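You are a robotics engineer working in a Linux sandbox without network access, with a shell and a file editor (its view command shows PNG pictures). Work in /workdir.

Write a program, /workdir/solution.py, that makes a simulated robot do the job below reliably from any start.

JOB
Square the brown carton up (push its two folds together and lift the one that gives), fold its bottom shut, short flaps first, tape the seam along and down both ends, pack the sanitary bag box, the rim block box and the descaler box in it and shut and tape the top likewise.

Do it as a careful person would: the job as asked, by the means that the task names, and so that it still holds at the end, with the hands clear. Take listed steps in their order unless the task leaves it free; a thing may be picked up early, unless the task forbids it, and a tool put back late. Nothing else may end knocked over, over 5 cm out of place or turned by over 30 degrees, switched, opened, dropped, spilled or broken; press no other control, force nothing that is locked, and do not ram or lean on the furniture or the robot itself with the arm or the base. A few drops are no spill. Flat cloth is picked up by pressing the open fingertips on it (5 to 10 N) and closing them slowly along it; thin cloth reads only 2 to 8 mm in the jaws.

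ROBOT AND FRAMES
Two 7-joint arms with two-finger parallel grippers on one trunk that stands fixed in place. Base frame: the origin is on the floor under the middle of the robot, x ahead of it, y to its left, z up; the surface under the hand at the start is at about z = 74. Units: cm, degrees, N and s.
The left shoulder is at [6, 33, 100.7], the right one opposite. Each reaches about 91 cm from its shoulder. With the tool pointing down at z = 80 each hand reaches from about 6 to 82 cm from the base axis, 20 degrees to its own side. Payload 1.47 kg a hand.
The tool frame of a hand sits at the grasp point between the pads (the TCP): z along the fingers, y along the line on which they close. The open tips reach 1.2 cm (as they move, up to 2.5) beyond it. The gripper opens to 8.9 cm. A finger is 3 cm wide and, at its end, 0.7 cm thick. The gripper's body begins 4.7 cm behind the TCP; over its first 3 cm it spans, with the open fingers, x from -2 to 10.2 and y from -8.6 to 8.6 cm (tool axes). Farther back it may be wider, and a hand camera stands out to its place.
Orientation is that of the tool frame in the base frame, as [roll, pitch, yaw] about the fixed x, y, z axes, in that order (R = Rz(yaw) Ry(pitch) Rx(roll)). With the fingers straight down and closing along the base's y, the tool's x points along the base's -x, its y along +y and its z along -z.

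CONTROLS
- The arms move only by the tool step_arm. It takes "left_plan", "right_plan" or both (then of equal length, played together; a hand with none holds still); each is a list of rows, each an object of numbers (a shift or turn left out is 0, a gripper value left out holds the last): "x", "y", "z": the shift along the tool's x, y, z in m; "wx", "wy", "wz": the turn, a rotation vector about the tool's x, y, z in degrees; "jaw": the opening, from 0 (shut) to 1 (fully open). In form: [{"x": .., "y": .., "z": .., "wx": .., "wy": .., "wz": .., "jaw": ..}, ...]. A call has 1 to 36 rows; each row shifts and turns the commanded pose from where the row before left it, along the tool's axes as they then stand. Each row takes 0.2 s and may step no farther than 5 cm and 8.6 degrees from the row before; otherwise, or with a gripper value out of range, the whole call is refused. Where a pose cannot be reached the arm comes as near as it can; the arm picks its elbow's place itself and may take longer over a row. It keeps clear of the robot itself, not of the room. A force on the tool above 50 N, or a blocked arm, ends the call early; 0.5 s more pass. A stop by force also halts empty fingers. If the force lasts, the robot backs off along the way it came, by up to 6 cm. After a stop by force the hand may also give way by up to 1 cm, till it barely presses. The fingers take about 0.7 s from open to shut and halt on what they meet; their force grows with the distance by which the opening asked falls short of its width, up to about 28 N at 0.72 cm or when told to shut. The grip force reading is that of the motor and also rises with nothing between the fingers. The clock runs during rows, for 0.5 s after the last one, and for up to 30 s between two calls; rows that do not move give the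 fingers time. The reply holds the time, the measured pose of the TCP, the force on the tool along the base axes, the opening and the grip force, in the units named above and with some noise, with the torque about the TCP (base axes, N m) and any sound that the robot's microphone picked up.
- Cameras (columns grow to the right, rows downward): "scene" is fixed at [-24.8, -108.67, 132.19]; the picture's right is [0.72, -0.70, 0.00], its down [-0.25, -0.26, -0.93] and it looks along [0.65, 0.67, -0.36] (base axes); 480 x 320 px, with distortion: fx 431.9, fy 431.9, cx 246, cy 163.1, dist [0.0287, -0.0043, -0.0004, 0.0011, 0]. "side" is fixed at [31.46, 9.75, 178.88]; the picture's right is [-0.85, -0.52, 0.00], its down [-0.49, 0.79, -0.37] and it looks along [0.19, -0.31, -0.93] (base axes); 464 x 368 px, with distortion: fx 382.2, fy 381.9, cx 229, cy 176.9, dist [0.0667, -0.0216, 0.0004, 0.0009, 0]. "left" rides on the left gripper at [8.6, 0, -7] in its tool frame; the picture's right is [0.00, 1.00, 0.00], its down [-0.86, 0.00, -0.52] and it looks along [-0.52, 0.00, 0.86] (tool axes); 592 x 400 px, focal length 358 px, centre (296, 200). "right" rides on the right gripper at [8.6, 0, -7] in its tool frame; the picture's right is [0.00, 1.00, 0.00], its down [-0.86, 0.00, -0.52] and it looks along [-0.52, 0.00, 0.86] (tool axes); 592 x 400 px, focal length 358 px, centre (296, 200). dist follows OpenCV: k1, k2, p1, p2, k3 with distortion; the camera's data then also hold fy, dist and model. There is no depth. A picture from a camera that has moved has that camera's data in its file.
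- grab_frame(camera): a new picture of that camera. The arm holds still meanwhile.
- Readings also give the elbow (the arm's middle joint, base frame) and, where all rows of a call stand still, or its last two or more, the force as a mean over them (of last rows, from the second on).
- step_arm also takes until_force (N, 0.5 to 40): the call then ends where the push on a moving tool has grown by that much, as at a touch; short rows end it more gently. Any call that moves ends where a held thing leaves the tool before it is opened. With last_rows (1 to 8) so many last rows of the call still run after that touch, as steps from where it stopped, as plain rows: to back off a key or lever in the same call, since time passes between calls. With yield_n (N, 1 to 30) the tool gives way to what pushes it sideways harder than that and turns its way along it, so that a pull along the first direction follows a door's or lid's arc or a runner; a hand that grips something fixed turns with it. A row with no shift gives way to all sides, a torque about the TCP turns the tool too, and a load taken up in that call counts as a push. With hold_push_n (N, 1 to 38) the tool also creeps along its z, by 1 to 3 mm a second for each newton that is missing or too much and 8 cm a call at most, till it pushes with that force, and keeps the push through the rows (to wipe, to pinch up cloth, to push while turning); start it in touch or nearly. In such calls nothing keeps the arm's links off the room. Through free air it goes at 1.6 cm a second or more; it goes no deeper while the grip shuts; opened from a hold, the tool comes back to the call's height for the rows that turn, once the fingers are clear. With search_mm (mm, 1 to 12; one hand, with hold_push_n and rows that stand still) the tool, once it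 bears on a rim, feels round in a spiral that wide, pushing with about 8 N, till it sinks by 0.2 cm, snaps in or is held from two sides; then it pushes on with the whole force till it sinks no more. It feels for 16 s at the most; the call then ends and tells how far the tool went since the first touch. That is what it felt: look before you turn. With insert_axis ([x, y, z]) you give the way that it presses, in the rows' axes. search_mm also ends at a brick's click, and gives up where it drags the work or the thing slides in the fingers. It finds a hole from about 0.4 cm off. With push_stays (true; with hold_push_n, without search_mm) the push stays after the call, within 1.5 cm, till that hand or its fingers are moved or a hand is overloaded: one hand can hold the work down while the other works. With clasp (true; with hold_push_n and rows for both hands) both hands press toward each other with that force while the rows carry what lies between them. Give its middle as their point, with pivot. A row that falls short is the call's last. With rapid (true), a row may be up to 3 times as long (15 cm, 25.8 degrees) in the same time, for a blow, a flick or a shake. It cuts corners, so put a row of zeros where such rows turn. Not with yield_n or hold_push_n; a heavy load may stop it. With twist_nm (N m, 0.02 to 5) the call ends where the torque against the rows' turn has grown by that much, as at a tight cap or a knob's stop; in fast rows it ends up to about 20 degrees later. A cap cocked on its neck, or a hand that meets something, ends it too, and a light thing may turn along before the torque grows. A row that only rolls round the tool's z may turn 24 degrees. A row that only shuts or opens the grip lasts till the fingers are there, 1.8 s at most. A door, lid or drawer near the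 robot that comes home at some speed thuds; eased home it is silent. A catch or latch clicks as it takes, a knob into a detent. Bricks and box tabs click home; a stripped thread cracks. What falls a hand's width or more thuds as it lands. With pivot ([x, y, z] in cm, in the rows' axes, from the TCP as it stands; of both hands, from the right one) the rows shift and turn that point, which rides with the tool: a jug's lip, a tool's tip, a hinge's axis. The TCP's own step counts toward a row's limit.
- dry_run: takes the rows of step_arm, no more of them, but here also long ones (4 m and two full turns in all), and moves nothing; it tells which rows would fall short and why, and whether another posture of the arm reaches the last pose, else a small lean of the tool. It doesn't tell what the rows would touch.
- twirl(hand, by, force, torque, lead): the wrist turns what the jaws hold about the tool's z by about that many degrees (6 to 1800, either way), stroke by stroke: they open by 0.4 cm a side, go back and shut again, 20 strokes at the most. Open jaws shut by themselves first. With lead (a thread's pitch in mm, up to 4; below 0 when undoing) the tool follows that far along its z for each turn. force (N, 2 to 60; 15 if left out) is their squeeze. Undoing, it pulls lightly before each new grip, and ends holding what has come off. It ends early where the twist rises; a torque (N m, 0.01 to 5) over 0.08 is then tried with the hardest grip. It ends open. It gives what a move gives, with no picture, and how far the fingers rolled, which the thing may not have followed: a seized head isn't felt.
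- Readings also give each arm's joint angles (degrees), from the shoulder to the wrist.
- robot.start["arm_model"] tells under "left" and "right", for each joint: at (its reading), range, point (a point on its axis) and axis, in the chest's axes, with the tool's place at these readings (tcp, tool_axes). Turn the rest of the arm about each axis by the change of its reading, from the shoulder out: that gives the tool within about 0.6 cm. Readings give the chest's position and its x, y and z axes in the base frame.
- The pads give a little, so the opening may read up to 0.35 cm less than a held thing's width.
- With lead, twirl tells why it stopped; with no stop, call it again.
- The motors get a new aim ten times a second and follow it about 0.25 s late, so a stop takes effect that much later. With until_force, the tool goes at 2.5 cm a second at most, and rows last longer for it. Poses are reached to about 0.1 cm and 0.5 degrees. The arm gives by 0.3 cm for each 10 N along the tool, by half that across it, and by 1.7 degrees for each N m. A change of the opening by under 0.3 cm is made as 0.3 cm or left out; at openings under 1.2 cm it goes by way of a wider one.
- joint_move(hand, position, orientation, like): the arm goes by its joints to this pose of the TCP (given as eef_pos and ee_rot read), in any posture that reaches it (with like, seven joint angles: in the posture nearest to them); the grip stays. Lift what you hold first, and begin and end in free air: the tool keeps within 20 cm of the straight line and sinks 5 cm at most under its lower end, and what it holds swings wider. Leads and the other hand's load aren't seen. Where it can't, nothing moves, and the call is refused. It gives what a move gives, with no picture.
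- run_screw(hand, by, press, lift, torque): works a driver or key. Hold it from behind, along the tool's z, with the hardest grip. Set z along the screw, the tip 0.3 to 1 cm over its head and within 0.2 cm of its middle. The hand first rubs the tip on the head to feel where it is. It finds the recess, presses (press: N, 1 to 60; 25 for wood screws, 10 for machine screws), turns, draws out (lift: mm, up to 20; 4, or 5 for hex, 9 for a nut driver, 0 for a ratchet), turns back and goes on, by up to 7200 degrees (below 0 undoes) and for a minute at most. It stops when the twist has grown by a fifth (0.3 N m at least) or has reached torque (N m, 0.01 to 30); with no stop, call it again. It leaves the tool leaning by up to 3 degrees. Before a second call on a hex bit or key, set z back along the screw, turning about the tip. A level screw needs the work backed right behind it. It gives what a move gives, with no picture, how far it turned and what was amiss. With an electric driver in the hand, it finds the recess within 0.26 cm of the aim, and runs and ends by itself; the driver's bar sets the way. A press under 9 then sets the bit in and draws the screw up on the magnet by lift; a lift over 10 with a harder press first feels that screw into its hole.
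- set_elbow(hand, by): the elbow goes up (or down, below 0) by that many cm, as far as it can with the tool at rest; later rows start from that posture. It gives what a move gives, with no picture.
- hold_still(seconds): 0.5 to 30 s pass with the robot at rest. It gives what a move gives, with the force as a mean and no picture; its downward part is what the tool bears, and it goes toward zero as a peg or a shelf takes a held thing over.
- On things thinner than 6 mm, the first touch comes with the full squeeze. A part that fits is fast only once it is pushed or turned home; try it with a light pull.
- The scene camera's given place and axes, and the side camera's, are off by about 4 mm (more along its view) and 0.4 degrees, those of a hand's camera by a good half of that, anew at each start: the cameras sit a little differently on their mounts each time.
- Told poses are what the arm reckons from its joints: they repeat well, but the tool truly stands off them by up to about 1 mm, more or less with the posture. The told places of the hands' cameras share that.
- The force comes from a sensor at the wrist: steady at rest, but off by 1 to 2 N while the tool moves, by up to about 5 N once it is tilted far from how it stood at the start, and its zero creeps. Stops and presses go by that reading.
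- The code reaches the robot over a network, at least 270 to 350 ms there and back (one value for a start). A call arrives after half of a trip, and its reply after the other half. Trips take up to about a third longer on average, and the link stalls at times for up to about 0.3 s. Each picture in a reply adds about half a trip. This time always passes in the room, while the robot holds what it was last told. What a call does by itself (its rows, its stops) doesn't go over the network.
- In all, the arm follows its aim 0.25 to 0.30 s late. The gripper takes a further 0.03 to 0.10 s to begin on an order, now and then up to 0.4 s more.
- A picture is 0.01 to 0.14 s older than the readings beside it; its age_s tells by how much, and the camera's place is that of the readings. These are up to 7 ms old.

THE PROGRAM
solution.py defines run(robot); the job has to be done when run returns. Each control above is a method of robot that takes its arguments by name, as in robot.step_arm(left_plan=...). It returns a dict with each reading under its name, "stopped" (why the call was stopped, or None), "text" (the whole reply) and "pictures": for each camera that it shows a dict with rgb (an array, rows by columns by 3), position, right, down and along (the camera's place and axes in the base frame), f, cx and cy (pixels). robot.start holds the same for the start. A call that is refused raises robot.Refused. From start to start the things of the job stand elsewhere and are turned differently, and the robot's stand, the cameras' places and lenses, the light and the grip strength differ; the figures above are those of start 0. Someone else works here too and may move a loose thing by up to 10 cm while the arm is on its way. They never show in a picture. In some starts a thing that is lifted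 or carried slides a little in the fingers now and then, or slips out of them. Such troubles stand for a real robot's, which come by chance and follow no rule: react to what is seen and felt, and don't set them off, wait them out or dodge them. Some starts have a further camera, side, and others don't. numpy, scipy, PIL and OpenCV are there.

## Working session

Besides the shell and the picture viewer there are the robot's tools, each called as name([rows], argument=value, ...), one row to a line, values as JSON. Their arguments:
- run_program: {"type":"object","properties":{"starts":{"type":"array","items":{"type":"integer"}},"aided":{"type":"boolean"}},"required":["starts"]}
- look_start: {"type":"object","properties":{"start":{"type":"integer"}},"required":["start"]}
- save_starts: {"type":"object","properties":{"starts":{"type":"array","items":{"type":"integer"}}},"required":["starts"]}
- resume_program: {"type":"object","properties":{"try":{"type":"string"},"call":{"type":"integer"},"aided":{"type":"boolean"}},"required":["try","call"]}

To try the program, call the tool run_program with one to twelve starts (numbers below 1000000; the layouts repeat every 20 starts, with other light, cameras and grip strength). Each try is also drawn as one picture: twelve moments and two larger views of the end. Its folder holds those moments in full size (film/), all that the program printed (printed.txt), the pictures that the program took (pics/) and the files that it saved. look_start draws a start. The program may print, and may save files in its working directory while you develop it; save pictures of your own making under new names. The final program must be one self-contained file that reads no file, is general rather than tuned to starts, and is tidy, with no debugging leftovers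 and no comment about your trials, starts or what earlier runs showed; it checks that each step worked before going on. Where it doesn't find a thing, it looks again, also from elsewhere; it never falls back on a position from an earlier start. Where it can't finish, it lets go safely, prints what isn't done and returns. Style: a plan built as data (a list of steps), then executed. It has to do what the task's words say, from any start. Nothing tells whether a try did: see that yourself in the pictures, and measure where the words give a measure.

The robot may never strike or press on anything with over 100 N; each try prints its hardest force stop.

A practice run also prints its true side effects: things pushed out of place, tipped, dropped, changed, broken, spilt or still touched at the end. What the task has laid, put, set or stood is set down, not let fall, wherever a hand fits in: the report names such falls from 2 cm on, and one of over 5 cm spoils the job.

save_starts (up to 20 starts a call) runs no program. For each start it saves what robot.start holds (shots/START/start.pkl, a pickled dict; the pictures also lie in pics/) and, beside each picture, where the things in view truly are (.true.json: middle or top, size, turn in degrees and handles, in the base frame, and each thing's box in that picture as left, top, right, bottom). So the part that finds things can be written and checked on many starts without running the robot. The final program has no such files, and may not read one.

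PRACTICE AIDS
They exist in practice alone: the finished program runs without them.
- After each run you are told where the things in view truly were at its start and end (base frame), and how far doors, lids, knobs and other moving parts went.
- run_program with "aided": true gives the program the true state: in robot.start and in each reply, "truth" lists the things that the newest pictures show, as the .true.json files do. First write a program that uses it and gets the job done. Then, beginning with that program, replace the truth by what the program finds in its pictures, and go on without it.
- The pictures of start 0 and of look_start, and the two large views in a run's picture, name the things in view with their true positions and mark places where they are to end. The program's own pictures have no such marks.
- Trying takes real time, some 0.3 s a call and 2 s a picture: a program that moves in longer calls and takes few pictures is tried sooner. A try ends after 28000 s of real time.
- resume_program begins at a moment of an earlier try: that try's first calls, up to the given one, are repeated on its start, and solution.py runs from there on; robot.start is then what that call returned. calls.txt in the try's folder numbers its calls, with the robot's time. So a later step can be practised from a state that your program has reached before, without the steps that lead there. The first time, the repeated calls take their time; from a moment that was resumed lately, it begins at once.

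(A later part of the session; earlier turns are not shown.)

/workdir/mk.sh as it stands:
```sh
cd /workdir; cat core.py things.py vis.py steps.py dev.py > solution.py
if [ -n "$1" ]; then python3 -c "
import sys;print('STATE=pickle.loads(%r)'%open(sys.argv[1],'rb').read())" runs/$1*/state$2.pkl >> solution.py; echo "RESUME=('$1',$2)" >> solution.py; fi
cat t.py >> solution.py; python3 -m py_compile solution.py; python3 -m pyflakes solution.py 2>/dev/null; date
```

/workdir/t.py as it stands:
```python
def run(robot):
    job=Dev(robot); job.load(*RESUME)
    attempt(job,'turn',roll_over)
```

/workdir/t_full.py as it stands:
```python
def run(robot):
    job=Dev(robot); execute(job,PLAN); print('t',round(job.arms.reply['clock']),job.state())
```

```bash
cd /workdir; sed -n 1,400p steps.py
```

```text
# ---------------------------------------------------------------- the job

class Job:
    """The robot, and where the things were last seen."""

    def __init__(self, robot):
        self.arms = Arms(robot, robot.start['arm_model'])
        self.eyes = Eyes(robot, self.arms)
        self.box = self.gun = self.gun_place = self.best_spot = self.spot = None
        # While the hands have something: the grasp of the tape gun, the pose at which a small box was taken,
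        # and how far apart hands that clasp the carton are free of it.
        self.gun_grasp = self.taken_at = self.clasp = None
        self.goods, self.lifted = {}, set()

    def see_carton(self, expected=None, hands=HANDS):
        """Looks where and how the carton is."""
        expected = expected or self.box
        stances = ('flat', 'lying', 'standing') + (('upright',) if expected and expected.stance in ('standing', 'upright') else ())
        point = expected.middle if expected else vec(45, -20, TABLE)
        self.box = self.eyes.seek('carton', lambda views: spot_carton(views, expected, stances), point, hands)
        self.saw()  #D
        return self.box

    def watch_carton(self):
        """Looks with the right hand alone whether the carton has been moved."""
        before = self.box
        now = self.see_carton(hands=['right'])
        if np.linalg.norm(now.middle - before.middle) < 0.7 and abs(wrap(now.yaw - before.yaw)) < 3:
            self.box = before
        return self.box

    def see_good(self, name):
        point = self.goods[name].middle if name in self.goods else vec(46, 10, TABLE)
        self.goods[name] = self.eyes.seek(name, lambda views: spot_good(views, name), point, ['left'])
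        return self.goods[name]

    def see_gun(self):
        point = self.gun.middle if self.gun else vec(48, -50, TABLE)
        self.gun = self.eyes.seek('tape gun', spot_gun, point, ['right'], 0)
        return self.gun

    def let_go(self):
        """Sets down what the hands carry, frees them and lifts them clear."""
        arms, carried = self.arms, set(self.arms.laden)
        arms.laden.clear()
        arms.wait()
        arms.aim = {h: arms.pose(h) for h in HANDS}
        grasp, taken_at, clasp = self.gun_grasp, self.taken_at, self.clasp
        self.gun_grasp = self.taken_at = self.clasp = None
        if grasp and arms.opening('right') > 1.2:
            arms.go(step=1.5, right=raised(arms.aim['right'], 28))
            lay_gun_down(self, grasp)
        elif taken_at and arms.reply['left_grasp_force'] > 3:
            arms.go(step=3, left=[raised(pose, 26) for pose in (arms.aim['left'], taken_at)])
            arms.go(touch=4, left=taken_at)
        elif clasp:
            left, right = (arms.aim[h][0] for h in HANDS)
            arms.go(touch=3, **{h: shifted(arms.aim[h], -max(0, min(left[2], right[2]) - TABLE - 8) * UP) for h in HANDS})
            apart = heading(bearing(left - right)) * max(0, clasp - np.linalg.norm(left - right)) / 2
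            arms.go(step=1, left=shifted(arms.aim['left'], apart), right=shifted(arms.aim['right'], -apart))
        elif carried and not grasp and not taken_at:
            arms.go(touch=3, **{h: shifted(arms.aim[h], -5 * UP) for h in carried})
        arms.grip(**{h: np.clip((arms.opening(h) + 0.8) / 8.9, 0.3, 1) for h in HANDS})
        back = {h: shifted(pose, -3 * pose[1][:, 2]) for h, pose in arms.aim.items() if pose[0][2] < TABLE + 33}
        if back:
            with contextlib.suppress(OutOfReach):
                arms.go(step=2, **{h: [pose, raised(pose, 36)] for h, pose in back.items()})


def check(condition, trouble):
    if not condition:
        raise Trouble(trouble)


def survey(job):
    """Finds the things, and from views with the hands turned three ways, how the cameras sit."""
    eyes = job.eyes
    places = {'left': vec(50, 6, TABLE), 'right': vec(50, -46, TABLE)}
    outward = {'left': heading(90), 'right': heading(270)}
    turned = eyes.look_from(**{h: camera_pose(places[h] + 48 * UP, -UP, outward[h]) for h in HANDS})
    ahead = eyes.look_from(**{h: aimed(places[h] + vec(5, 0, 55), places[h] + vec(-3, 2, 0)) for h in HANDS})
    job.goods = {name: spot_good([turned[0], ahead[0]], name) or job.see_good(name) for name in GOODS}
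    job.gun = spot_gun([turned[1], ahead[1]]) or job.see_gun()
    flat = spot_carton(turned + ahead, None, ['flat']) or job.see_carton()
    marks = {'left': np.mean([good.middle for good in job.goods.values()], 0), 'right': job.gun.point(HUB)}
    near = eyes.look_from(**{h: (at_height(marks[h] + 2 * outward[h], 23), axes(-UP, outward[h]), 1) for h in HANDS})
    left = eyes.calibrate('left', [turned[0], ahead[0], near[0]], list(job.goods.values()))
    right = eyes.calibrate('right', [turned[1], ahead[1], near[1]], [job.gun])
    job.goods = {name: good.refit(left, 0.5) for name, good in job.goods.items()}
    job.gun, job.box = job.gun.refit(right, 0.5), flat.refit(left + right, 0.5)
    job.best_spot = np.clip(job.box.middle[0] + 3.5, WORK_SPOT[0] - 2.5, WORK_SPOT[0]), WORK_SPOT[1]
    job.saw(left + right, True)  #D


# ---------------------------------------------------------------- squaring up

def room_around(job, places, length, width):
    """How far the goods and the tape gun are from a rectangle of that size at each of the places (x, y, yaw)."""
    bodies = [body for thing in (*job.goods.values(), job.gun) for part in thing.bodies().values() for body in part]
    points = np.vstack([np.linspace(body, np.roll(body, k, 0), 7).reshape(-1, 3) for body in bodies for k in (2, 4)])
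    points = np.vstack([points, job.gun.point(ROLLER + 1.5 * CIRCLE)])
    dx, dy, (c, s) = points[:, 0] - places[:, :1], points[:, 1] - places[:, 1:2], cos_sin(places[:, 2:])
    return np.maximum(np.abs(c * dx + s * dy) - length / 2, np.abs(c * dy - s * dx) - width / 2).min(1)


def place_grid(*values):
    return np.column_stack([axis.ravel() for axis in np.meshgrid(*values)])


def flat_place(job):
    """A place close by, within easy reach, at which the hands fit in at both folds."""
    start = vec(*job.box.middle[:2], job.box.yaw % 360)
    places = place_grid(start[0] + np.arange(-6, 3.1), start[1] + np.arange(-8, 8.1, 0.5), np.arange(258, 279, 5.0))
    room = np.minimum(room_around(job, places, 41.6, 27.2), room_around(job, places, 50, 9))
    on_way = np.min([room_around(job, start + k * (places - start), 41.6, 27.2) for k in (0.25, 0.5, 0.75)], 0)
    cost = 10 * np.maximum(0, 2 - room) + 30 * np.maximum(0, 0.8 - on_way) + np.abs(places - (*job.best_spot, 268)) @ (0.5, 0.15, 0.1)
    return places[cost.argmin()]


def free_place(job, yaws, length, width):
    """The place nearest to the work spot at which a rectangle of that size is clear of the other things."""
    places = place_grid(np.arange(40, 47.1, 0.5), np.arange(-32, -9.9, 0.5), [0])
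    room = np.min([room_around(job, places + (0, 0, yaw), length, width) for yaw in yaws], 0)
    cost = 10 * np.maximum(0, 2 - room) + np.abs(places[:, :2] - job.best_spot) @ (2, 1)
    return at_height(places[cost.argmin()], 0)


def make_room(job):
    """Slides the flat carton under both hands' fingertips to where there is room at its folds."""
    def hands(x, y, yaw, height):
        return [side_hand(vec(x, y, TABLE + height) + s * 11 * heading(yaw), s * heading(yaw + 30 * s), 0) for s in (-1, 1)]

    if job.box.stance != 'flat':
        return
    arms, start, end = job.arms, (*job.box.middle[:2], job.box.yaw % 360), flat_place(job)
    print('drag', vec(*start), end, room_around(job, end[None], 41.6, 27.2), room_around(job, end[None], 50, 9))  #D
    if np.abs(end - start) @ (1, 1, 0.3) > 1.5:
        arms.travel(**dict(zip(HANDS, hands(*start, 14))))
        arms.go(**both([hands(*start, 2.5)]))
        arms.go(step=0.5, **both([hands(*start, 0.55)]))
        job.note('pressed')  #D
        arms.go(step=1.0, swing=3, **both([hands(*k, 0.55) for k in between([start, end], 6)]))
        arms.go(step=2.0, **both([hands(*end, 8)]))
    flat = job.see_carton(flat_carton(*end))
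    check(flat.stance == 'flat' and np.abs(vec(*flat.middle[:2], flat.yaw % 360) - end) @ (1, 1, 0.3) < 3,
          'the flat carton did not come to its place')


def push_folds(job):
    """Pushes the folds together, lifts the left one, and lets the opened carton down on its front wall."""
    if job.box.stance != 'flat':
        return
    arms, e = job.arms, job.box.e
    apex = at_height(job.box.middle, 0) + (LONG - SHORT) / 2 * e

    def hands(front, right, squeeze, lean, lift=0.0, below=2.6):
        """The fingertips below the folds, when the front and the right wall rise at those angles."""
        (cf, sf), (cr, sr) = cos_sin(front), cos_sin(right)
        skin = BOARD * max(sf, sr) - squeeze
        return (side_hand(apex - (24 * cf + skin) * e + max(0.2 + lift, 24 * sf - below) * UP, -e, lean),
                side_hand(apex + (17 * cr + skin) * e + max(0.2, 17 * sr - below) * UP, e, lean))

    arms.travel(**dict(zip(HANDS, [shifted(pose, 14 * UP, 0.55) for pose in hands(0, 0, -1, 0)])))
    arms.go(**both([[shifted(pose, 6 * UP) for pose in hands(0, 0, -1, 0)]]))
    check(not arms.go(touch=8, **both([hands(0, 0, -1, 0)])), 'a hand met something beside a fold')
    job.clasp = 46
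    arms.go(step=0.5, **both([hands(0, 0, 0.5, 0)]))
    job.note('touch')  #D
    arms.go(step=0.4, **both([hands(0, 0, 0.6, 0, 2), hands(0, 0, 1.6, 0, 2)]))
    job.note('crack')  #D
    opening = [(5, 0, 1.5, 0, 2, 0.5), (11, 8, 1.0, 0, 2, 0.6), (20, 20, 0.45, 5, 2, 0.8), (32, 37, 0.3, 13, 2, 1.4),
               (48, 60, 0.2, 16, 2, 2.6)]
    laying = [(48, 60, 0.2, 16), (32, 58, 0.2, 14), (16, 54, 0.2, 10), (5, 50, 0, 5), (0, 42, -0.5, 3), (0, 25, -1, 3)]
    arms.go(**both([hands(*k) for k in between(opening, 8)]))
    job.note('open')  #D
    arms.wait(3)
    arms.go(**both([hands(*k) for k in between(laying, 7)]))
    job.clasp = None
    arms.go(**{h: shifted(arms.aim[h], 20 * UP) for h in HANDS})
    box = job.see_carton(Carton('lying', *(apex - 6 * e)[:2], job.box.yaw, 45))
    check(box.stance != 'flat' and box.angle > 25, 'the carton did not open')


def stand_up(job):
    """Takes the lying carton by the upper flap that faces the robot and stands it on its far end."""
    def hand(pitch, point, jaw):
        c, s = cos_sin(wrap(box.yaw - 232))
        return point, axes(c * turn(e, -pitch) @ -box.near + s * e, e), jaw

    arms, box, e = job.arms, job.box, job.box.e
    if box.stance != 'lying':
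        return
    foot = free_place(job, [box.yaw], LONG + SHORT * cos_sin(box.angle)[0], SHORT) - 3 * heading(0)
    edge = box.point(0, 1, REACH - 0.6)
    grasp = hand(12, edge - np.clip(-24 - edge[1], 3.5, 7.5) * e, 0.7)
    way = []
    for k in np.linspace(0, 1, 16)[1:]:
        height = np.interp(k, [0, 0.15, 0.5, 0.75, 1], [box.middle[2] - TABLE, 11, 15.5, 16.5, 15.5])
        centre = at_height(box.middle + (foot - box.middle) * k, height)
        way.append(hand(12 + 93 * k, centre + turn(e, -90 * k) @ (grasp[0] - box.middle), 0))
    before = shifted(grasp, -6.5 * grasp[1][:, 2], 0.7)
    aside = shifted(before, min(0, grasp[0][1] + 19) * e, 0.7)
    arms.swing('left', shifted(aside, 14 * UP), [aside, before, grasp, *way])
    arms.go(left=[shifted(aside, 2 * UP, 0.7), before])
    arms.go(step=1.5, left=grasp)
    arms.grip(left=0)
    job.note('pinched')  #D
    check(arms.opening('left') > 0.15, 'the fingers missed the flap')
    arms.laden.add('left')
    arms.go(step=2.5, swing=5, left=way)
    job.note('turned')  #D
    arms.go(step=0.6, swing=4, left=hand(92, way[-1][0] - 1.7 * UP, 0))
    arms.laden.clear()
    arms.grip(left=0.6)
    arms.go(left=shifted(arms.aim['left'], 6 * UP - 4 * arms.aim['left'][1][:, 2]))
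    box = job.see_carton(Carton('standing', *(foot + 1.5 * (e + box.near))[:2], box.yaw, box.angle + 10))
    check(box.stance == 'standing', 'the carton does not stand')


def square_up(job):
    """Holds the standing carton by its short flaps, works its creases past square and sets it down square."""
    def hands(x, y, yaw, angle, height, jaw=None):
        frame = axes(-UP, heading(yaw + angle))
        return [(vec(x, y, TABLE + height) + s * LONG / 2 * heading(yaw), frame, jaw) for s in (-1, 1)]

    arms, box = job.arms, job.box
    job.spot = free_place(job, SEAM_YAW + np.arange(0, 31, 10), LONG + 1, SHORT + 2)
    start = (*box.middle[:2], box.yaw % 360, box.angle)
    end = (*job.spot[:2], SEAM_YAW)
    past = 135 if box.angle < 90 else 55
    arms.travel(**dict(zip(HANDS, hands(*start, 33, 0.6))))
    arms.go(step=2, **both([hands(*start, 25.4)]))
    arms.grip(left=0, right=0)
    job.note('pinch')  #D
    check(min(map(arms.opening, HANDS)) > 0.15, 'the fingers missed a short flap')
    arms.laden.update(HANDS)
    keys = [(*start, 25.4), (*start, 26.4), (*start[:3], past, 26.4)]
    arms.go(swing=5, **both([hands(*k) for k in between(keys, 12)]))
    arms.wait(1)
    job.note('over')  #D
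    arms.go(swing=5, **both([hands(*k) for k in between([keys[-1], (*start[:3], 90, 26.4), (*end, 90, 26.4)], 7)]))
    arms.go(step=0.5, **both([hands(*end, 90, 25.35)]))
    arms.laden.clear()
    arms.grip(left=0.5, right=0.5)
    arms.go(**both([hands(*end, 90, 33)]))
    box = job.see_carton(Carton('standing', *end))
    check(box.stance == 'standing' and abs(box.angle - 90) < 6, 'the carton is not square')


# ---------------------------------------------------------------- shutting and taping

def on_flap(hinge, out, angle, radius):
    """A point on a flap's outer face, when it is folded in by that angle."""
    c, s = cos_sin(angle)
    return hinge + radius * (c * UP - s * out) + 0.2 * (c * out + s * UP)


def fold_hand(hinge, out, angle, lean=15):
    """A shut hand, nearly upright, that holds a flap at that angle."""
    if angle <= 90 - lean:
        return side_hand(on_flap(hinge, out, angle, 7.3), out, lean, jaw=0)
    pose = side_hand(on_flap(hinge, out, angle, 4.3), out, lean, jaw=0)
    return shifted(pose, -3 * pose[1][:, 0], 0)


def seam_hand(box, along, across, height):
    """The left hand, reaching in low from the robot's side to press on the shut flaps."""
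    return low_hand(box.rim(along, across, height), box.near, 66)


def fold_short_flaps(job):
    """Folds both short flaps in past level, so that they stay nearly shut."""
    def hands(angle, lift=0.0):
        return [shifted(fold_hand(box.rim(s * LONG / 2, 0, -BOARD), s * box.e, angle), lift * UP, 0) for s in (-1, 1)]

    arms, box = job.arms, job.box
    if max(box.flaps[::2]) > 20:
        return
    start = min(0, *box.flaps[1::2]) - 20
    arms.travel(**dict(zip(HANDS, hands(start, 7))))
    arms.go(step=2, **both([hands(a) for a in np.linspace(start, 122, 21)]))
    job.note('creased')  #D
    arms.wait(6)
    arms.go(step=2, **both([hands(a) for a in np.linspace(122, 66, 9)] + [hands(60, 10)]))
    box = job.see_carton(box.folded(box.flaps[0], 65, box.flaps[2], 65))
    check(min(box.flaps[1::2]) > 35, 'a short flap stands up')


def fold_long_flaps(job):
    """The right hand keeps both short flaps down till the left has turned the near long flap over them.
    Then it folds the far one, and the left hand takes over both at the seam."""
    arms, box = job.arms, job.box
    e, near = box.e, box.near
    near_rest, far_rest = max(box.flaps[0], 0.6 * box.flaps[0]), box.flaps[2]

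    def keeper(height, back=0.0):
        return low_hand(box.rim(-5.3 + back, -2.8, height), e, 66)

    def pincher(angle, back=0.0, jaw=None):
        up = turn(e, -angle) @ UP
        return box.rim(-11.6 - back, SHORT / 2, 0) + 6.8 * up, axes(e, up), jaw

    def far_hand(angle, lift=0.0):
        return shifted(fold_hand(box.rim(-5, -SHORT / 2, 0), -near, angle), lift * UP, 0)

    def near_hand(angle, lift=0.0):
        return low_hand(on_flap(box.rim(6, SHORT / 2, 0), near, angle, 7.5) + lift * UP, near, 66)

    creased = min(near_rest, far_rest) > 35
    if not creased:
        arms.swing('left', shifted(pincher(near_rest, 8), 14 * UP), [pincher(a) for a in np.linspace(near_rest, 60, 6)])
        arms.travel(left=shifted(pincher(near_rest, 6), 5 * UP, 0.6), right=keeper(14))
        job.q()  #D
        arms.go(step=2, left=[pincher(near_rest, 5), pincher(near_rest)], right=keeper(3.5 if near_rest < 45 else 14))
        arms.grip(left=0)
        check(arms.opening('left') > 0.15, 'the fingers missed the near flap')
        if near_rest < 45:
            arms.go(step=0.8, right=keeper(-1.8))
            job.note('kept')  #D
            arms.go(swing=5, left=[pincher(a) for a in np.linspace(near_rest, 45, 10)])
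            job.note('45')  #D
            arms.go(step=1.5, right=[keeper(2, 1), keeper(4, 4), keeper(8, 7), keeper(14, 9)])
        arms.go(swing=5, left=[pincher(a) for a in np.linspace(max(45, near_rest), 60, 4)])
    start = min(far_rest, 60) - 20
    arms.travel(right=far_hand(start, 4.5))
    angles = [*np.linspace(start, 45, 10), *np.linspace(50, 90, 6)]
    arms.go(step=1.8, right=[far_hand(a) for a in angles] + [far_hand(90, -0.8)])
    job.note('far 90')  #D
    if not creased:
        arms.grip(left=0.3)
        arms.go(step=2, left=[pincher(55, 4), shifted(pincher(50, 7), 8 * UP)])
    arms.swing('left', low_hand(box.rim(-16, 20, 20), near, 0))
    arms.swing('left', near_hand(10, 12))
    arms.go(left=near_hand(10, 4))
    job.q()  #D
    arms.go(step=1.5, left=[near_hand(a) for a in np.linspace(10, 85, 10)])
    arms.go(step=0.8, left=[seam_hand(box, *k) for k in ((8, 0.2, 0.6), (8, -0.8, 0.6), (8, -0.8, -1.1))])
    job.note('held')  #D
    arms.go(step=2, right=far_hand(90, 12))
    above = job.eyes.look_from(right=aimed(at_height(box.rim(0, -3, 0), 54), box.rim(0, -3, 0)))
    shut = box.folded(90, 90, 90, 90)
    check(min(job.see_carton(shut, ['right']).flaps[::2]) > 75, 'a long flap stands up')
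    job.box = shut.refit(above)
    job.saw(above)  #D


def close_in(job, hand, thing, pose_over, spot, lifts, onward):
    """Comes down over a thing by stages and looks at each, in case it has been moved."""
    arms = job.arms
    for _ in range(3):
        arms.swing(hand, pose_over(thing, lifts[0]), [pose_over(thing, lift) for lift in (0, 23)] + onward)
        for lift in lifts:
            arms.go(**{hand: pose_over(thing, lift)})
            before, thing = thing, spot([job.eyes.look(hand)])
            check(thing, 'a thing is no longer where it was')
            if np.linalg.norm(thing.middle - before.middle) > 1.5 or abs(wrap(thing.yaw - before.yaw, 180)) > 12:
                break
        else:
            return thing
        arms.go(**{hand: shifted(arms.aim[hand], (lifts[0] - lift) * UP)})
    raise Trouble('a thing does not stay in its place')


def over_gun(gun, grasp, lift, jaw=None):
    return shifted(gun.hand_at(grasp), lift * UP, jaw)


def lift_gun(job, onward):
    arms = job.arms
    gun = job.gun = close_in(job, 'right', job.gun, lambda gun, lift: over_gun(gun, GUN_GRASP, lift, 0.55),
                             spot_gun, (17,), onward)
    job.saw_thing('red tape gun', gun)  #D
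    job.gun_place = job.gun_place or gun
    arms.go(step=2.5, right=over_gun(gun, GUN_GRASP, 5))
    arms.go(step=2, right=gun.hand_at(GUN_GRASP))
    arms.grip(right=0)
    check(1.5 < arms.opening('right') < 2.8, 'the fingers missed the handle')
    job.gun_grasp = GUN_GRASP
    arms.laden.add('right')
    arms.go(step=1.5, right=over_gun(gun, GUN_GRASP, 5))
    arms.go(step=3, right=over_gun(gun, GUN_GRASP, 24))


def take_gun(job):
    """Takes the tape gun by its handle, and looks how it sits in the hand."""
    ready = rolling(job, GUN_GRASP, -2, 6, 25, -4)
    job.see_gun()
    lift_gun(job, [ready, rolling(job, GUN_GRASP, -15, -6, 6)])
    job.arms.go(step=3, swing=5, right=ready)
    grasp = job.eyes.in_hand('right', job.gun, GUN_GRASP)
    job.inhand(grasp)  #D
    check(grasp, 'the tape gun does not sit right in the hand')
    job.gun_grasp = grasp


def rolling(job, grasp, along, height, tilt, across=0.0):
    """The hand's pose with the roller there over the carton, and the handle tilted from upright along the seam."""
    side = -job.box.near
```

```bash
cd /workdir; sed -n 400,760p steps.py
```

```text
    side = -job.box.near
    ahead = turn(side, tilt) @ -UP
    frame = np.column_stack([ahead, np.cross(side, ahead), side])
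    return job.gun.placed(job.box.rim(along, across, height) - frame @ ROLLER, frame).hand_at(grasp)


class Roller:
    """Leads the tape gun's roller through keys (along, height, tilt), set off by what it has felt of the carton."""

    def __init__(self, job):
        self.job, self.arms = job, job.arms
        self.offset, self.key, self.idle = np.zeros(3), None, None

    def move(self, *keys, step=0.7):
        self.key = keys[-1]
        self.arms.go(step=step, swing=4, right=[rolling(self.job, self.job.gun_grasp, *key + self.offset) for key in keys])
        self.job.roller(self.key, self.offset)  #D

    def bear(self, outward, force, stiffness):
        """Moves in or out, so as to press on the face with that force."""
        felt = (self.arms.force('right') - self.idle) @ np.array([self.job.box.e, UP]).T @ outward
        self.offset[:2] += np.clip((felt - force) / stiffness, -0.8, 0.8) * vec(*outward)
        check(np.abs(self.offset).max() < 1.5, 'the roller does not bear on the carton')
        self.move(self.key)

    def cut(self, *keys):
        """Tilts the blade in till the tape snaps."""
        for key in keys:
            self.move(key)
            if 'snap' in self.arms.sounds:
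                return

    def leave(self):
        along, height, tilt = (self.key + self.offset).tolist()
        along, self.offset = along + 3.5 * np.sign(along) * (height < 0), np.zeros(3)
        self.move((along, height + 0.3, tilt), (along, 3.5, max(tilt, 25)), step=1.5)


def tape_seam(job):
    """Rolls the tape up the far end, along the seam and down the near end, and cuts it there."""
    arms, box, roller = job.arms, job.box, Roller(job)
    try:
        roller.move((-15, 3, 25), (-17, 0, 18), (-15.5, -4.9, 6), step=2.5)
        roller.idle = arms.force('right')
        job.q(); job.f0 = arms.force('right')  #D
        roller.move((-13.6, -4.9, 6), (-12, -4.9, 6))
        roller.bear((-1, 0), 7.5, 4.5)
        roller.move((-12, -3, 8), (-12, -0.4, 8))
        roller.move((-13.2, 1, 13), (-13, 2.3, 18), (-11.6, 2.3, 18), (-11.6, 0.9, 18))
        roller.bear((0, 1), 10, 17)
        for along in (-6.5, -1):
            roller.move((along, 0.9, 15))
            roller.bear((0, 1), 10, 18)
        arms.go(step=1.2, left=[seam_hand(box, *k) for k in ((8, -0.6, 1.6), (4, 5.5, 1.6), (4, 5.5, -1.1))])
        for key, stiffness in (((4, 0.85, 24), 15), ((8, 0.65, 36), 10), ((11.8, 0.4, 45), 8)):
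            roller.move(key)
            roller.bear((0, 1), 9, stiffness)
        roller.move((13.2, 0.7, 52), (14.2, 0.4, 58), (14, -0.6, 60), (12.2, -0.6, 60))
        roller.bear((1, 0), 8, 8)
        roller.move((12.2, -2.5, 60), (12.2, -4.3, 60))
        roller.cut((12.2, -4.3, 50), (12.4, -4.3, 42), (12.7, -4.3, 36), (13, -4.3, 31))
    finally:
        roller.leave()
    arms.go(step=2, left=seam_hand(box, 4, 9, 7))


def lay_gun_down(job, grasp):
    arms, gun = job.arms, job.gun_place
    grasp = job.eyes.in_hand('right', gun, grasp) or grasp
    job.inhand(grasp)  #D
    arms.go(step=3, swing=5, right=over_gun(gun, grasp, 20))
    arms.go(step=3, right=over_gun(gun, grasp, 3))
    arms.go(step=0.5, right=gun.hand_at(grasp))
    job.note('gun down')  #D
    arms.laden.discard('right')
    job.gun, job.gun_grasp = gun, None
    arms.grip(right=0.5)
    arms.go(step=2, right=over_gun(gun, grasp, 20))


def put_gun_back(job):
    """Lays the tape gun where it was found, and fetches it there if it lies elsewhere."""
    if job.gun_grasp:
        lay_gun_down(job, job.gun_grasp)
    for again in (True, False):
        gun = job.see_gun()
        job.saw_thing('red tape gun', gun)  #D
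        if np.linalg.norm(gun.middle - job.gun_place.middle) < 3 and abs(wrap(gun.yaw - job.gun_place.yaw)) < 18:
            return
        check(again, 'the tape gun does not lie in its place')
        lift_gun(job, [])
        lay_gun_down(job, job.gun_grasp)


def look_at_ends(job, height, hands=HANDS):
    """Pictures of the carton's end walls, around that height over the table."""
    box = job.box
    places = {'left': box.rim(-30, 1, 0), 'right': box.rim(31, -14, 0)}
    return job.eyes.look_from(**{h: aimed(at_height(places[h], height + 29), at_height(box.middle, height)) for h in hands})


def tape_contrast(views, points, across):
    """How much the colour at those points differs from that of the card to both sides of them."""
    on, beside = (np.array([p + side * t * across for p in points for side in (-1, 1)]) for t in (1, 4.5))
    return max(np.linalg.norm(view.colour(on) - view.colour(beside)) for view in views)


def check_seam(job):
    """Looks whether the flaps stay shut, and whether the tape's colour shows along the seam and down both ends."""
    ends = look_at_ends(job, job.box.rim(0, 0, -7)[2] - TABLE)
    box = job.see_carton(job.box.folded(90, 90, 90, 90))
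    check(min(box.flaps[::2]) > 78, 'the flaps do not stay shut')
    job.dump('ends', ends, box)  #D
    stretches = [(ends + job.eyes.views, [box.rim(s + ds, 0, 0.2) for ds in (-1, 0, 1)]) for s in range(-10, 11, 4)]
    stretches += [([view], [box.rim(s * 12.35, 0, -z) for z in (1.5, 2.5, 3.5)]) for view, s in zip(ends, (-1, 1))]
    print('  tape', [round(float(tape_contrast(*stretch, box.near)), 2) for stretch in stretches])  #D
    check(min(tape_contrast(*stretch, box.near) for stretch in stretches) > 0.08,
          'the tape does not run all along the seam and down both ends')


# ---------------------------------------------------------------- turning over and packing

def rolled_by(job):
    """How far the carton is rolled from having its taped end up. Its outline does not tell, but the tape's end does."""
    box, views = job.box, look_at_ends(job, 7, ['left'])
    middle, contrasts = at_height(box.rim(-12.35, 0, 0), 9.3), {}
    for spin in (0, 90, 180, 270):
        up = turn(box.e, spin) @ UP
        contrasts[spin] = tape_contrast(views, [middle + r * up for r in (6, 7, 8)], np.cross(box.e, up))
    print('  rolled', {k: round(float(v), 2) for k, v in contrasts.items()}); job.dump('roll', views, box)  #D
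    return max(contrasts, key=contrasts.get)


def roll_over(job):
    """Clasps the carton by its end walls and rolls it over, rocking on the fingertips as it goes."""
    def hands(x, y, height, yaw, spin, lean, gap=-0.7, jaw=0.5):
        e, (c, s) = heading(yaw), cos_sin(lean)
        up = turn(e, spin) @ UP
        poses = []
        for out in (-e, e):
            frame = axes(-c * up - s * out, c * out - s * up)
            touch = vec(x, y, TABLE + height) + (LONG / 2 + BOARD / 2 + gap) * out + (0.5 if lean <= 90 else -2.5) * up
            poses.append((touch - frame @ vec(-1.5 if lean <= 90 else 1.5, 0, tip_length(jaw)), frame, jaw))
        return poses

    def clearing(spin):
        c, s = cos_sin(spin)
        return max((REACH * c if c > 0 else -(HALF_WALL + 0.3) * c) + (SHORT / 2 + 0.2) * s + 1.5, 6 + 8.7 * s)

    arms, box, level = job.arms, job.box, 260
    x, y, start, spot, rest = *box.middle[:2], box.yaw % 360, job.spot[:2], HALF_WALL + 0.3
    arms.travel(**dict(zip(HANDS, hands(x, y, REACH + 12, start, 0, 35, 4))))
    arms.go(step=3, **both([hands(x, y, REACH, start, 0, 35, gap) for gap in (3, 0.8)]))
    job.clasp = 36
    arms.go(step=0.4, **both([hands(x, y, REACH, start, 0, 35)]))
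    job.note('clasped')  #D
    lifting = [(x, y, REACH, start, 0, 35), (x, y, REACH + 1.5, start, 0, 35), (*spot, REACH + 1.5, level, 0, 50)]
    rolling_over = [(*spot, clearing(a), level, a, 50 + a * 68 / 180) for a in np.linspace(5, 180, 36)]
    lowering = [rolling_over[-1], (*spot, rest + 1.5, SEAM_YAW, 180, 126), (*spot, rest - 0.2, SEAM_YAW, 180, 126)]
    for keys, jaw in ((between(lifting, 5), 0.6), (rolling_over, 0.7), (between(lowering, 5), 0.8)):
        arms.go(step=2.5, swing=8, clasp=13, **both([hands(*k, jaw=jaw) for k in keys]))
        job.note('spin')  #D
    arms.go(step=0.4, **both([hands(*lowering[-1], 0.8, 0.9)]))
    job.clasp = None
    arms.go(step=3, **both([hands(*spot, rest + lift, SEAM_YAW, 180, 126, 3, 0.9) for lift in (1, 18)]))
    job.see_carton(Carton('upright', *spot, SEAM_YAW))


def turn_over(job):
    """Stands the carton on its taped bottom."""
    if rolled_by(job) == 0:
        roll_over(job)
    check(rolled_by(job) == 180, 'the carton is not turned over')
    job.box = Carton('upright', *job.box.middle[:2], job.box.yaw)


def spread_long_flaps(job):
    """Bends the long flaps outward, to make room for the hand."""
    def hands(angle, lift=0.0):
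        (c, s), poses = cos_sin(angle), []
        for out in (box.near, -box.near):
            inner = box.rim(0, 0, lift) + SHORT / 2 * out + 6.5 * (c * UP + s * out) + 0.3 * (s * UP - c * out)
            pose = side_hand(inner, out, 12, jaw=0)
            poses.append(shifted(pose, -3 * pose[1][:, 0], 0))
        return poses

    arms, box = job.arms, job.box
    arms.travel(**dict(zip(HANDS, hands(-12, 8))))
    job.q()  #D
    arms.go(step=1.5, **both([hands(a) for a in np.linspace(-12, 52, 9)]))
    job.note('spread')  #D
    arms.wait(2)
    arms.go(step=2, **both([hands(a) for a in (40, 25, 10)] + [hands(10, 10)]))
    box = job.see_carton(box.folded(-25, 0, -25, 0))
    check(max(box.flaps[::2]) < -14, 'the long flaps are still in the way')


def packing_hand(tip, way, jaw=None):
    """The left hand with its fingertips at tip, leaning so that camera and wrist fit between the long walls."""
    c, s = cos_sin(14)
    frame = axes(s * way - c * UP, way)
    return tip - 2.3 * frame[:, 2], frame, jaw


def pick_up(job, name):
    """Takes a small box by its width. Where it lies close to the carton, the hand comes and goes from the side."""
    def over(good, lift, jaw=None):
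        way, local = heading(wrap(good.yaw + 30, 180) - 30), job.box.local(good.middle)
        gap = (local - np.clip(local, -12.5, 12.5)) @ np.array([job.box.e, job.box.near])
        away = gap * max(0, 10 / (np.linalg.norm(gap) + 0.01) - 1)
        spot = good.middle + np.clip(away @ way, -1, 1) * way + (lift > 6) * away
        return packing_hand(at_height(spot, max(0.9, good.size[2] - 2.8) + lift), way, jaw)

    arms = job.arms
    good = close_in(job, 'left', job.see_good(name), lambda good, lift: over(good, lift, (good.size[1] + 1.8) / 8.9),
                    lambda views: spot_good(views, name), (22, 7), [packing_hand(job.box.rim(0, 0, 13), -job.box.near)])
    job.saw_thing(name, good)  #D
    job.goods[name], pose = good, over(good, 0)
    check(not arms.go(touch=5, left=[over(good, 5), pose]), f'the fingers met something at the {name}')
    arms.grip(left=(good.size[1] - 0.45) / 8.9)
    print('  grip', arms.reply['left_grasp_force'], arms.opening('left'))  #D
    check(arms.reply['left_grasp_force'] > 4, f'the fingers missed the {name}')
    job.taken_at = pose
    job.lifted.add(name)
    arms.laden.add('left')
    arms.go(step=3, left=[over(good, lift) for lift in (5, 7, 23)])
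    return good.grasp_of(pose)


def inside(box, along, height, across=0.3, jaw=None):
    """The left hand with its fingertips at that height over the carton's floor."""
    return packing_hand(at_height(box.rim(along, across, 0), FLOOR + height), -box.near, jaw)


def packed(job, name, along):
    """Looks down into the carton, and tells whether that box lies in it."""
    job.arms.travel(left=inside(job.box, along, 23, jaw=1))
    good = spot_good([job.eyes.look('left')], name, FLOOR)
    if not good or np.any(np.abs(job.box.local(good.middle)) > (LONG / 2, SHORT / 2)):
        return False
    job.saw_thing(name, good); print('  in box', job.box.local(good.middle), round(wrap(good.yaw - job.box.yaw - 90, 180)))  #D
    job.goods[name] = good
    return True


def put_in(job, name):
    """Sets a small box down crosswise in the carton."""
    arms, entry = job.arms, GOODS[name][2]
    if name in job.lifted and packed(job, name, entry):
        return
    grasp = pick_up(job, name)
    box, good = job.watch_carton(), job.goods[name]
    _, width, height = good.size
    depth = max(0.9, height - 2.8)
    arms.travel(left=inside(box, entry, 23))
    seen = job.eyes.in_hand('left', good, grasp)
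    job.inhand(seen, grasp, name)  #D
    check(seen, f'the {name} does not sit right in the hand')
    hand = inside(box, 0, 0)
    across = 0.3 + np.clip((hand[1] @ seen[1].T @ seen[0] + 2.3 * hand[1][:, 2]) @ box.near, -0.8, 0.8)
    print('  across', across)  #D
    arms.go(step=2.5, left=[inside(box, entry, lift, across) for lift in (21, depth + 11)])
    arms.go(touch=5, left=inside(box, entry, depth - 0.1, across))
    job.note('down')  #D
    check(arms.pose('left')[0][2] < inside(box, entry, depth + 1.6)[0][2], f'the {name} does not go down into the carton')
    arms.laden.clear()
    job.taken_at = None
    arms.grip(left=(width + 0.9) / 8.9)
    arms.go(step=2.5, left=[inside(box, entry, lift) for lift in (height + 1.5, 21)])
    check(packed(job, name, entry), f'the {name} is not in the carton')


def push_aside(job, name):
    """Pushes a packed box to its end of the carton, to make room for the next."""
    arms, box, good, final = job.arms, job.box, job.goods[name], GOODS[name][3]
    sense, half = np.sign(final), good.size[1] / 2
    start, end = box.local(good.middle)[0] - sense * (half + 2.2), final - sense * (half + 0.8)
    if sense * box.local(good.middle)[0] > 6.4:
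        return
    check(abs(start) < 4.5, f'the hand does not fit in beside the {name}')
    arms.go(step=2.5, left=[inside(box, start, 21, jaw=0), inside(box, start, good.size[2] + 1.5)])
    check(not arms.go(touch=5, left=inside(box, start, 1.1)), f'the fingers met something beside the {name}')
    arms.go(step=0.8, left=inside(box, end, 1.1))
    job.note('pushed')  #D
    arms.go(step=2.5, left=[inside(box, end - sense, lift) for lift in (3, 21)])
    check(packed(job, name, final / 2) and sense * box.local(job.goods[name].middle)[0] > 6.4,
          f'the {name} is still in the way')


# ---------------------------------------------------------------- the plan

# After a step has failed, the work is taken up again so many steps back, from the state that is then seen.
Step = namedtuple('Step', 'name action back arguments', defaults=(0, ()))
TRIES = 5


def closing(end):
    return [Step(f'fold the short {end} flaps in', fold_short_flaps),
            Step(f'fold the long {end} flaps shut', fold_long_flaps, 1),
            Step(f'take the tape gun for the {end}', take_gun, 2),
            Step(f'tape the {end} seam', tape_seam, 3),
            Step(f'put the tape gun back after the {end}', put_gun_back),
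            Step(f'check the {end} seam', check_seam, 5)]


def packing(name):
    aside = [Step(f'push the {name} aside', push_aside, 1, (name,))] if GOODS[name][3] else []
    return [Step(f'pack the {name}', put_in, 0, (name,))] + aside


PLAN = [Step('find the things', survey),
        Step('make room at the folds', make_room),
        Step('push the folds together and lift the one that gives', push_folds, 1),
        Step('stand the carton up', stand_up, 2),
        Step('square the carton', square_up, 3),
        *closing('bottom'),
        Step('turn the carton over', turn_over),
        Step('spread the long flaps', spread_long_flaps),
        *[step for name in GOODS for step in packing(name)],
        *closing('top')]


def attempt(job, what, action, *arguments):
    """Tells whether the action went through."""
    job.begin(what)  #D
    try:
        action(job, *arguments)
    except (Trouble, job.arms.robot.Refused) as trouble:
        print(f'Could not {what}: {trouble}.')
        job.failed()  #D
        return False
    job.save()  #D
    return True


def execute(job, plan):
    failures, index, lost = Counter(), 0, False
    while index < len(plan):
        step = plan[index]
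        if (not lost or attempt(job, 'see the carton', Job.see_carton)) and attempt(job, step.name, step.action, *step.arguments):
            index, lost = index + 1, False
            continue
        failures[step.name] += 1
        free = attempt(job, 'let go', Job.let_go) or attempt(job, 'let go', Job.let_go)
        if not free or failures[step.name] == TRIES:
            print('Not done: ' + '; '.join(left.name for left in plan[index - step.back:]) + '.')
            return
        index, lost = index - step.back, index > 0
    print('The carton is packed, shut and taped.')
```

```bash
cd /workdir; sed -i 's/heading(wrap(good.yaw + 30, 180) - 30)/heading(wrap(good.yaw - 140, 180) + 140)/' steps.py; cp t_full.py t.py; sh mk.sh; cat ka.sh; time sh ka.sh 2>&1 | tail -60
```

```text
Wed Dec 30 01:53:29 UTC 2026
cd /workdir; (python3 ks.py 0 0 1 2 3 4 5 6 7 8 9 > /tmp/ka.txt &  python3 ks.py 0 10 11 12 13 14 15 16 17 18 > /tmp/kb.txt; wait); cat /tmp/ka.txt /tmp/kb.txt | sed 's/j3\[[^]]*\] //; s/ey\[[^]]*\] //; s/  */ /g; s/\.\]/]/g; s/\. / /g' | cut -c1-190
0 spot [ 44 -20.5 74 ] t 702
 1 pack the rim block box miss[0 0] lim[30 60]J[4, 4] arms27 up35 base[29 41] ez[119 129] reach[62 43] close[29 43] dev3,0 sh10.9 lf14.9 wl44.8 
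1 spot [ 44 -20.5 74 ] t 699
 2 find the things miss[0 0] lim[32 36]J[7, 7] arms23 up50 base[32 32] ez[128 128] reach[54 57] close[36 43] dev5,0 sh8.5 lf17.0 wl52.6 
 2 pack the rim block box miss[0 0] lim[15 60]J[7, 4] arms27 up35 base[24 41] ez[119 129] reach[63 43] close[28 43] dev4,0 sh10.9 lf14.9 wl45.2 
 2 pack the descaler box miss[0 0] lim[ 0 60]J[7, 4] arms27 up37 base[32 41] ez[120 129] reach[59 43] close[37 43] dev3,0 sh10.9 lf13.0 wl41.9 
2 spot [ 44 -20.5 74 ] t 701
 3 pack the rim block box miss[0 0] lim[ 7 60]J[7, 4] arms27 up32 base[24 41] ez[119 129] reach[63 43] close[29 43] dev3,0 sh10.9 lf15.0 wl44.6 
3 spot [ 44 -20.5 74 ] t 702
4 spot [ 43 -20.5 74 ] t 700
5 spot [ 44 -20.5 74 ] t 702
6 spot [ 44 -20.5 74 ] t 702
 7 find the things miss[0 0] lim[28 36]J[7, 7] arms31 up53 base[37 30] ez[130 126] reach[54 57] close[44 42] dev5,0 sh10.2 lf12.8 wl47.0 
 7 pack the rim block box miss[2.1 0 ] lim[ 0 60]J[7, 4] arms28 up38 base[30 41] ez[123 129] reach[60 43] close[36 43] dev3,0 sh10.9 lf15.7 wl39.9 the left hand fell short by 2.0 cm and 4 de
7 spot [ 44 -20.5 74 ] t 459
 8 find the things miss[0 0] lim[33 34]J[7, 7] arms23 up53 base[34 35] ez[129 127] reach[54 57] close[42 44] dev3,0 sh8.5 lf9.7 wl51.2 
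 8 pack the sanitary bag box miss[0 0] lim[ 1 60]J[7, 4] arms31 up39 base[39 41] ez[116 129] reach[62 43] close[50 43] dev3,2 sh6.0 lf3.5 wl44.4 
8 spot [ 44 -20.5 74 ] t 702
 9 pack the sanitary bag box miss[0.2 0 ] lim[ 0 60]J[7, 4] arms31 up37 base[37 41] ez[113 129] reach[65 43] close[49 43] dev4,0 sh4.4 lf-4.5 wl40.9 
9 spot [ 44 -20.5 74 ] t 701
10 spot [ 44 -20.5 74 ] t 701
11 pack the rim block box miss[0 0] lim[ 8 60]J[7, 4] arms27 up33 base[25 41] ez[119 129] reach[63 43] close[30 43] dev3,0 sh10.9 lf14.9 wl44.0 
11 spot [ 44 -20.5 74 ] t 703
12 find the things miss[0 0] lim[18 33]J[7, 7] arms22 up53 base[35 36] ez[129 128] reach[54 57] close[40 44] dev4,0 sh8.1 lf13.9 wl52.7 
12 push the folds together an miss[0 0] lim[45 31]J[4, 4] arms32 up50 base[36 29] ez[127 126] reach[52 39] close[36 29] dev14,13 sh10.9 lf7.9 wl40.7 
12 pack the rim block box miss[0 0] lim[27 59]J[4, 4] arms27 up35 base[27 40] ez[120 128] reach[62 42] close[27 42] dev3,0 sh10.9 lf14.9 wl45.9 
12 spot [ 44 -19.5 74 ] t 700
13 stand the carton up miss[0 0] lim[35 73]J[4, 4] arms15 up15 base[11 43] ez[117 130] reach[60 48] close[31 48] dev7,3 sh10.9 lf16.5 wl41.2 
13 fold the long bottom flaps miss[0 0] lim[38 28]J[7, 4] arms8 up20 base[25 28] ez[120 126] reach[53 59] close[43 28] dev8,4 sh2.5 lf1.7 wl40.6 
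13 spot [ 44 -21 74] t 700
14 find the things miss[0 0] lim[30 36]J[7, 7] arms25 up53 base[35 34] ez[129 128] reach[54 57] close[37 45] dev4,0 sh9.1 lf15.6 wl49.2 
14 stand the carton up miss[0 0] lim[35 60]J[4, 4] arms16 up16 base[15 40] ez[122 128] reach[57 46] close[31 43] dev7,0 sh10.9 lf18.5 wl40.7 
14 pack the rim block box miss[0 0] lim[24 63]J[4, 4] arms26 up33 base[26 41] ez[120 129] reach[63 44] close[26 44] dev4,0 sh10.9 lf17.2 wl46.8 
14 fold the long top flaps sh miss[0 0] lim[11 19]J[7, 7] arms9 up20 base[23 24] ez[117 126] reach[52 54] close[41 24] dev8,3 sh12.5 lf0.5 wl41.0 
14 spot [ 41.5 -20.5 74 ] t 700
15 pack the sanitary bag box miss[35.2 0 ] lim[ 0 60]J[4, 4] arms37 up40 base[40 41] ez[ 93 129] reach[65 43] close[49 43] dev4,0 sh5.6 lf-3.6 wl40.9 the left hand fell short by 26.5 cm and 
15 spot [ 44 -20.5 74 ] t 412
16 spot [ 44 -20.5 74 ] t 703
17 spot [ 44 -20.5 74 ] t 699
18 pack the sanitary bag box miss[0 0] lim[ 3 60]J[7, 4] arms31 up39 base[39 41] ez[114 129] reach[64 43] close[49 43] dev4,0 sh6.8 lf-4.2 wl40.8 
18 spot [ 44 -20.5 74 ] t 702
real	1m19.197s
user	2m26.207s
sys	0m2.659s
```

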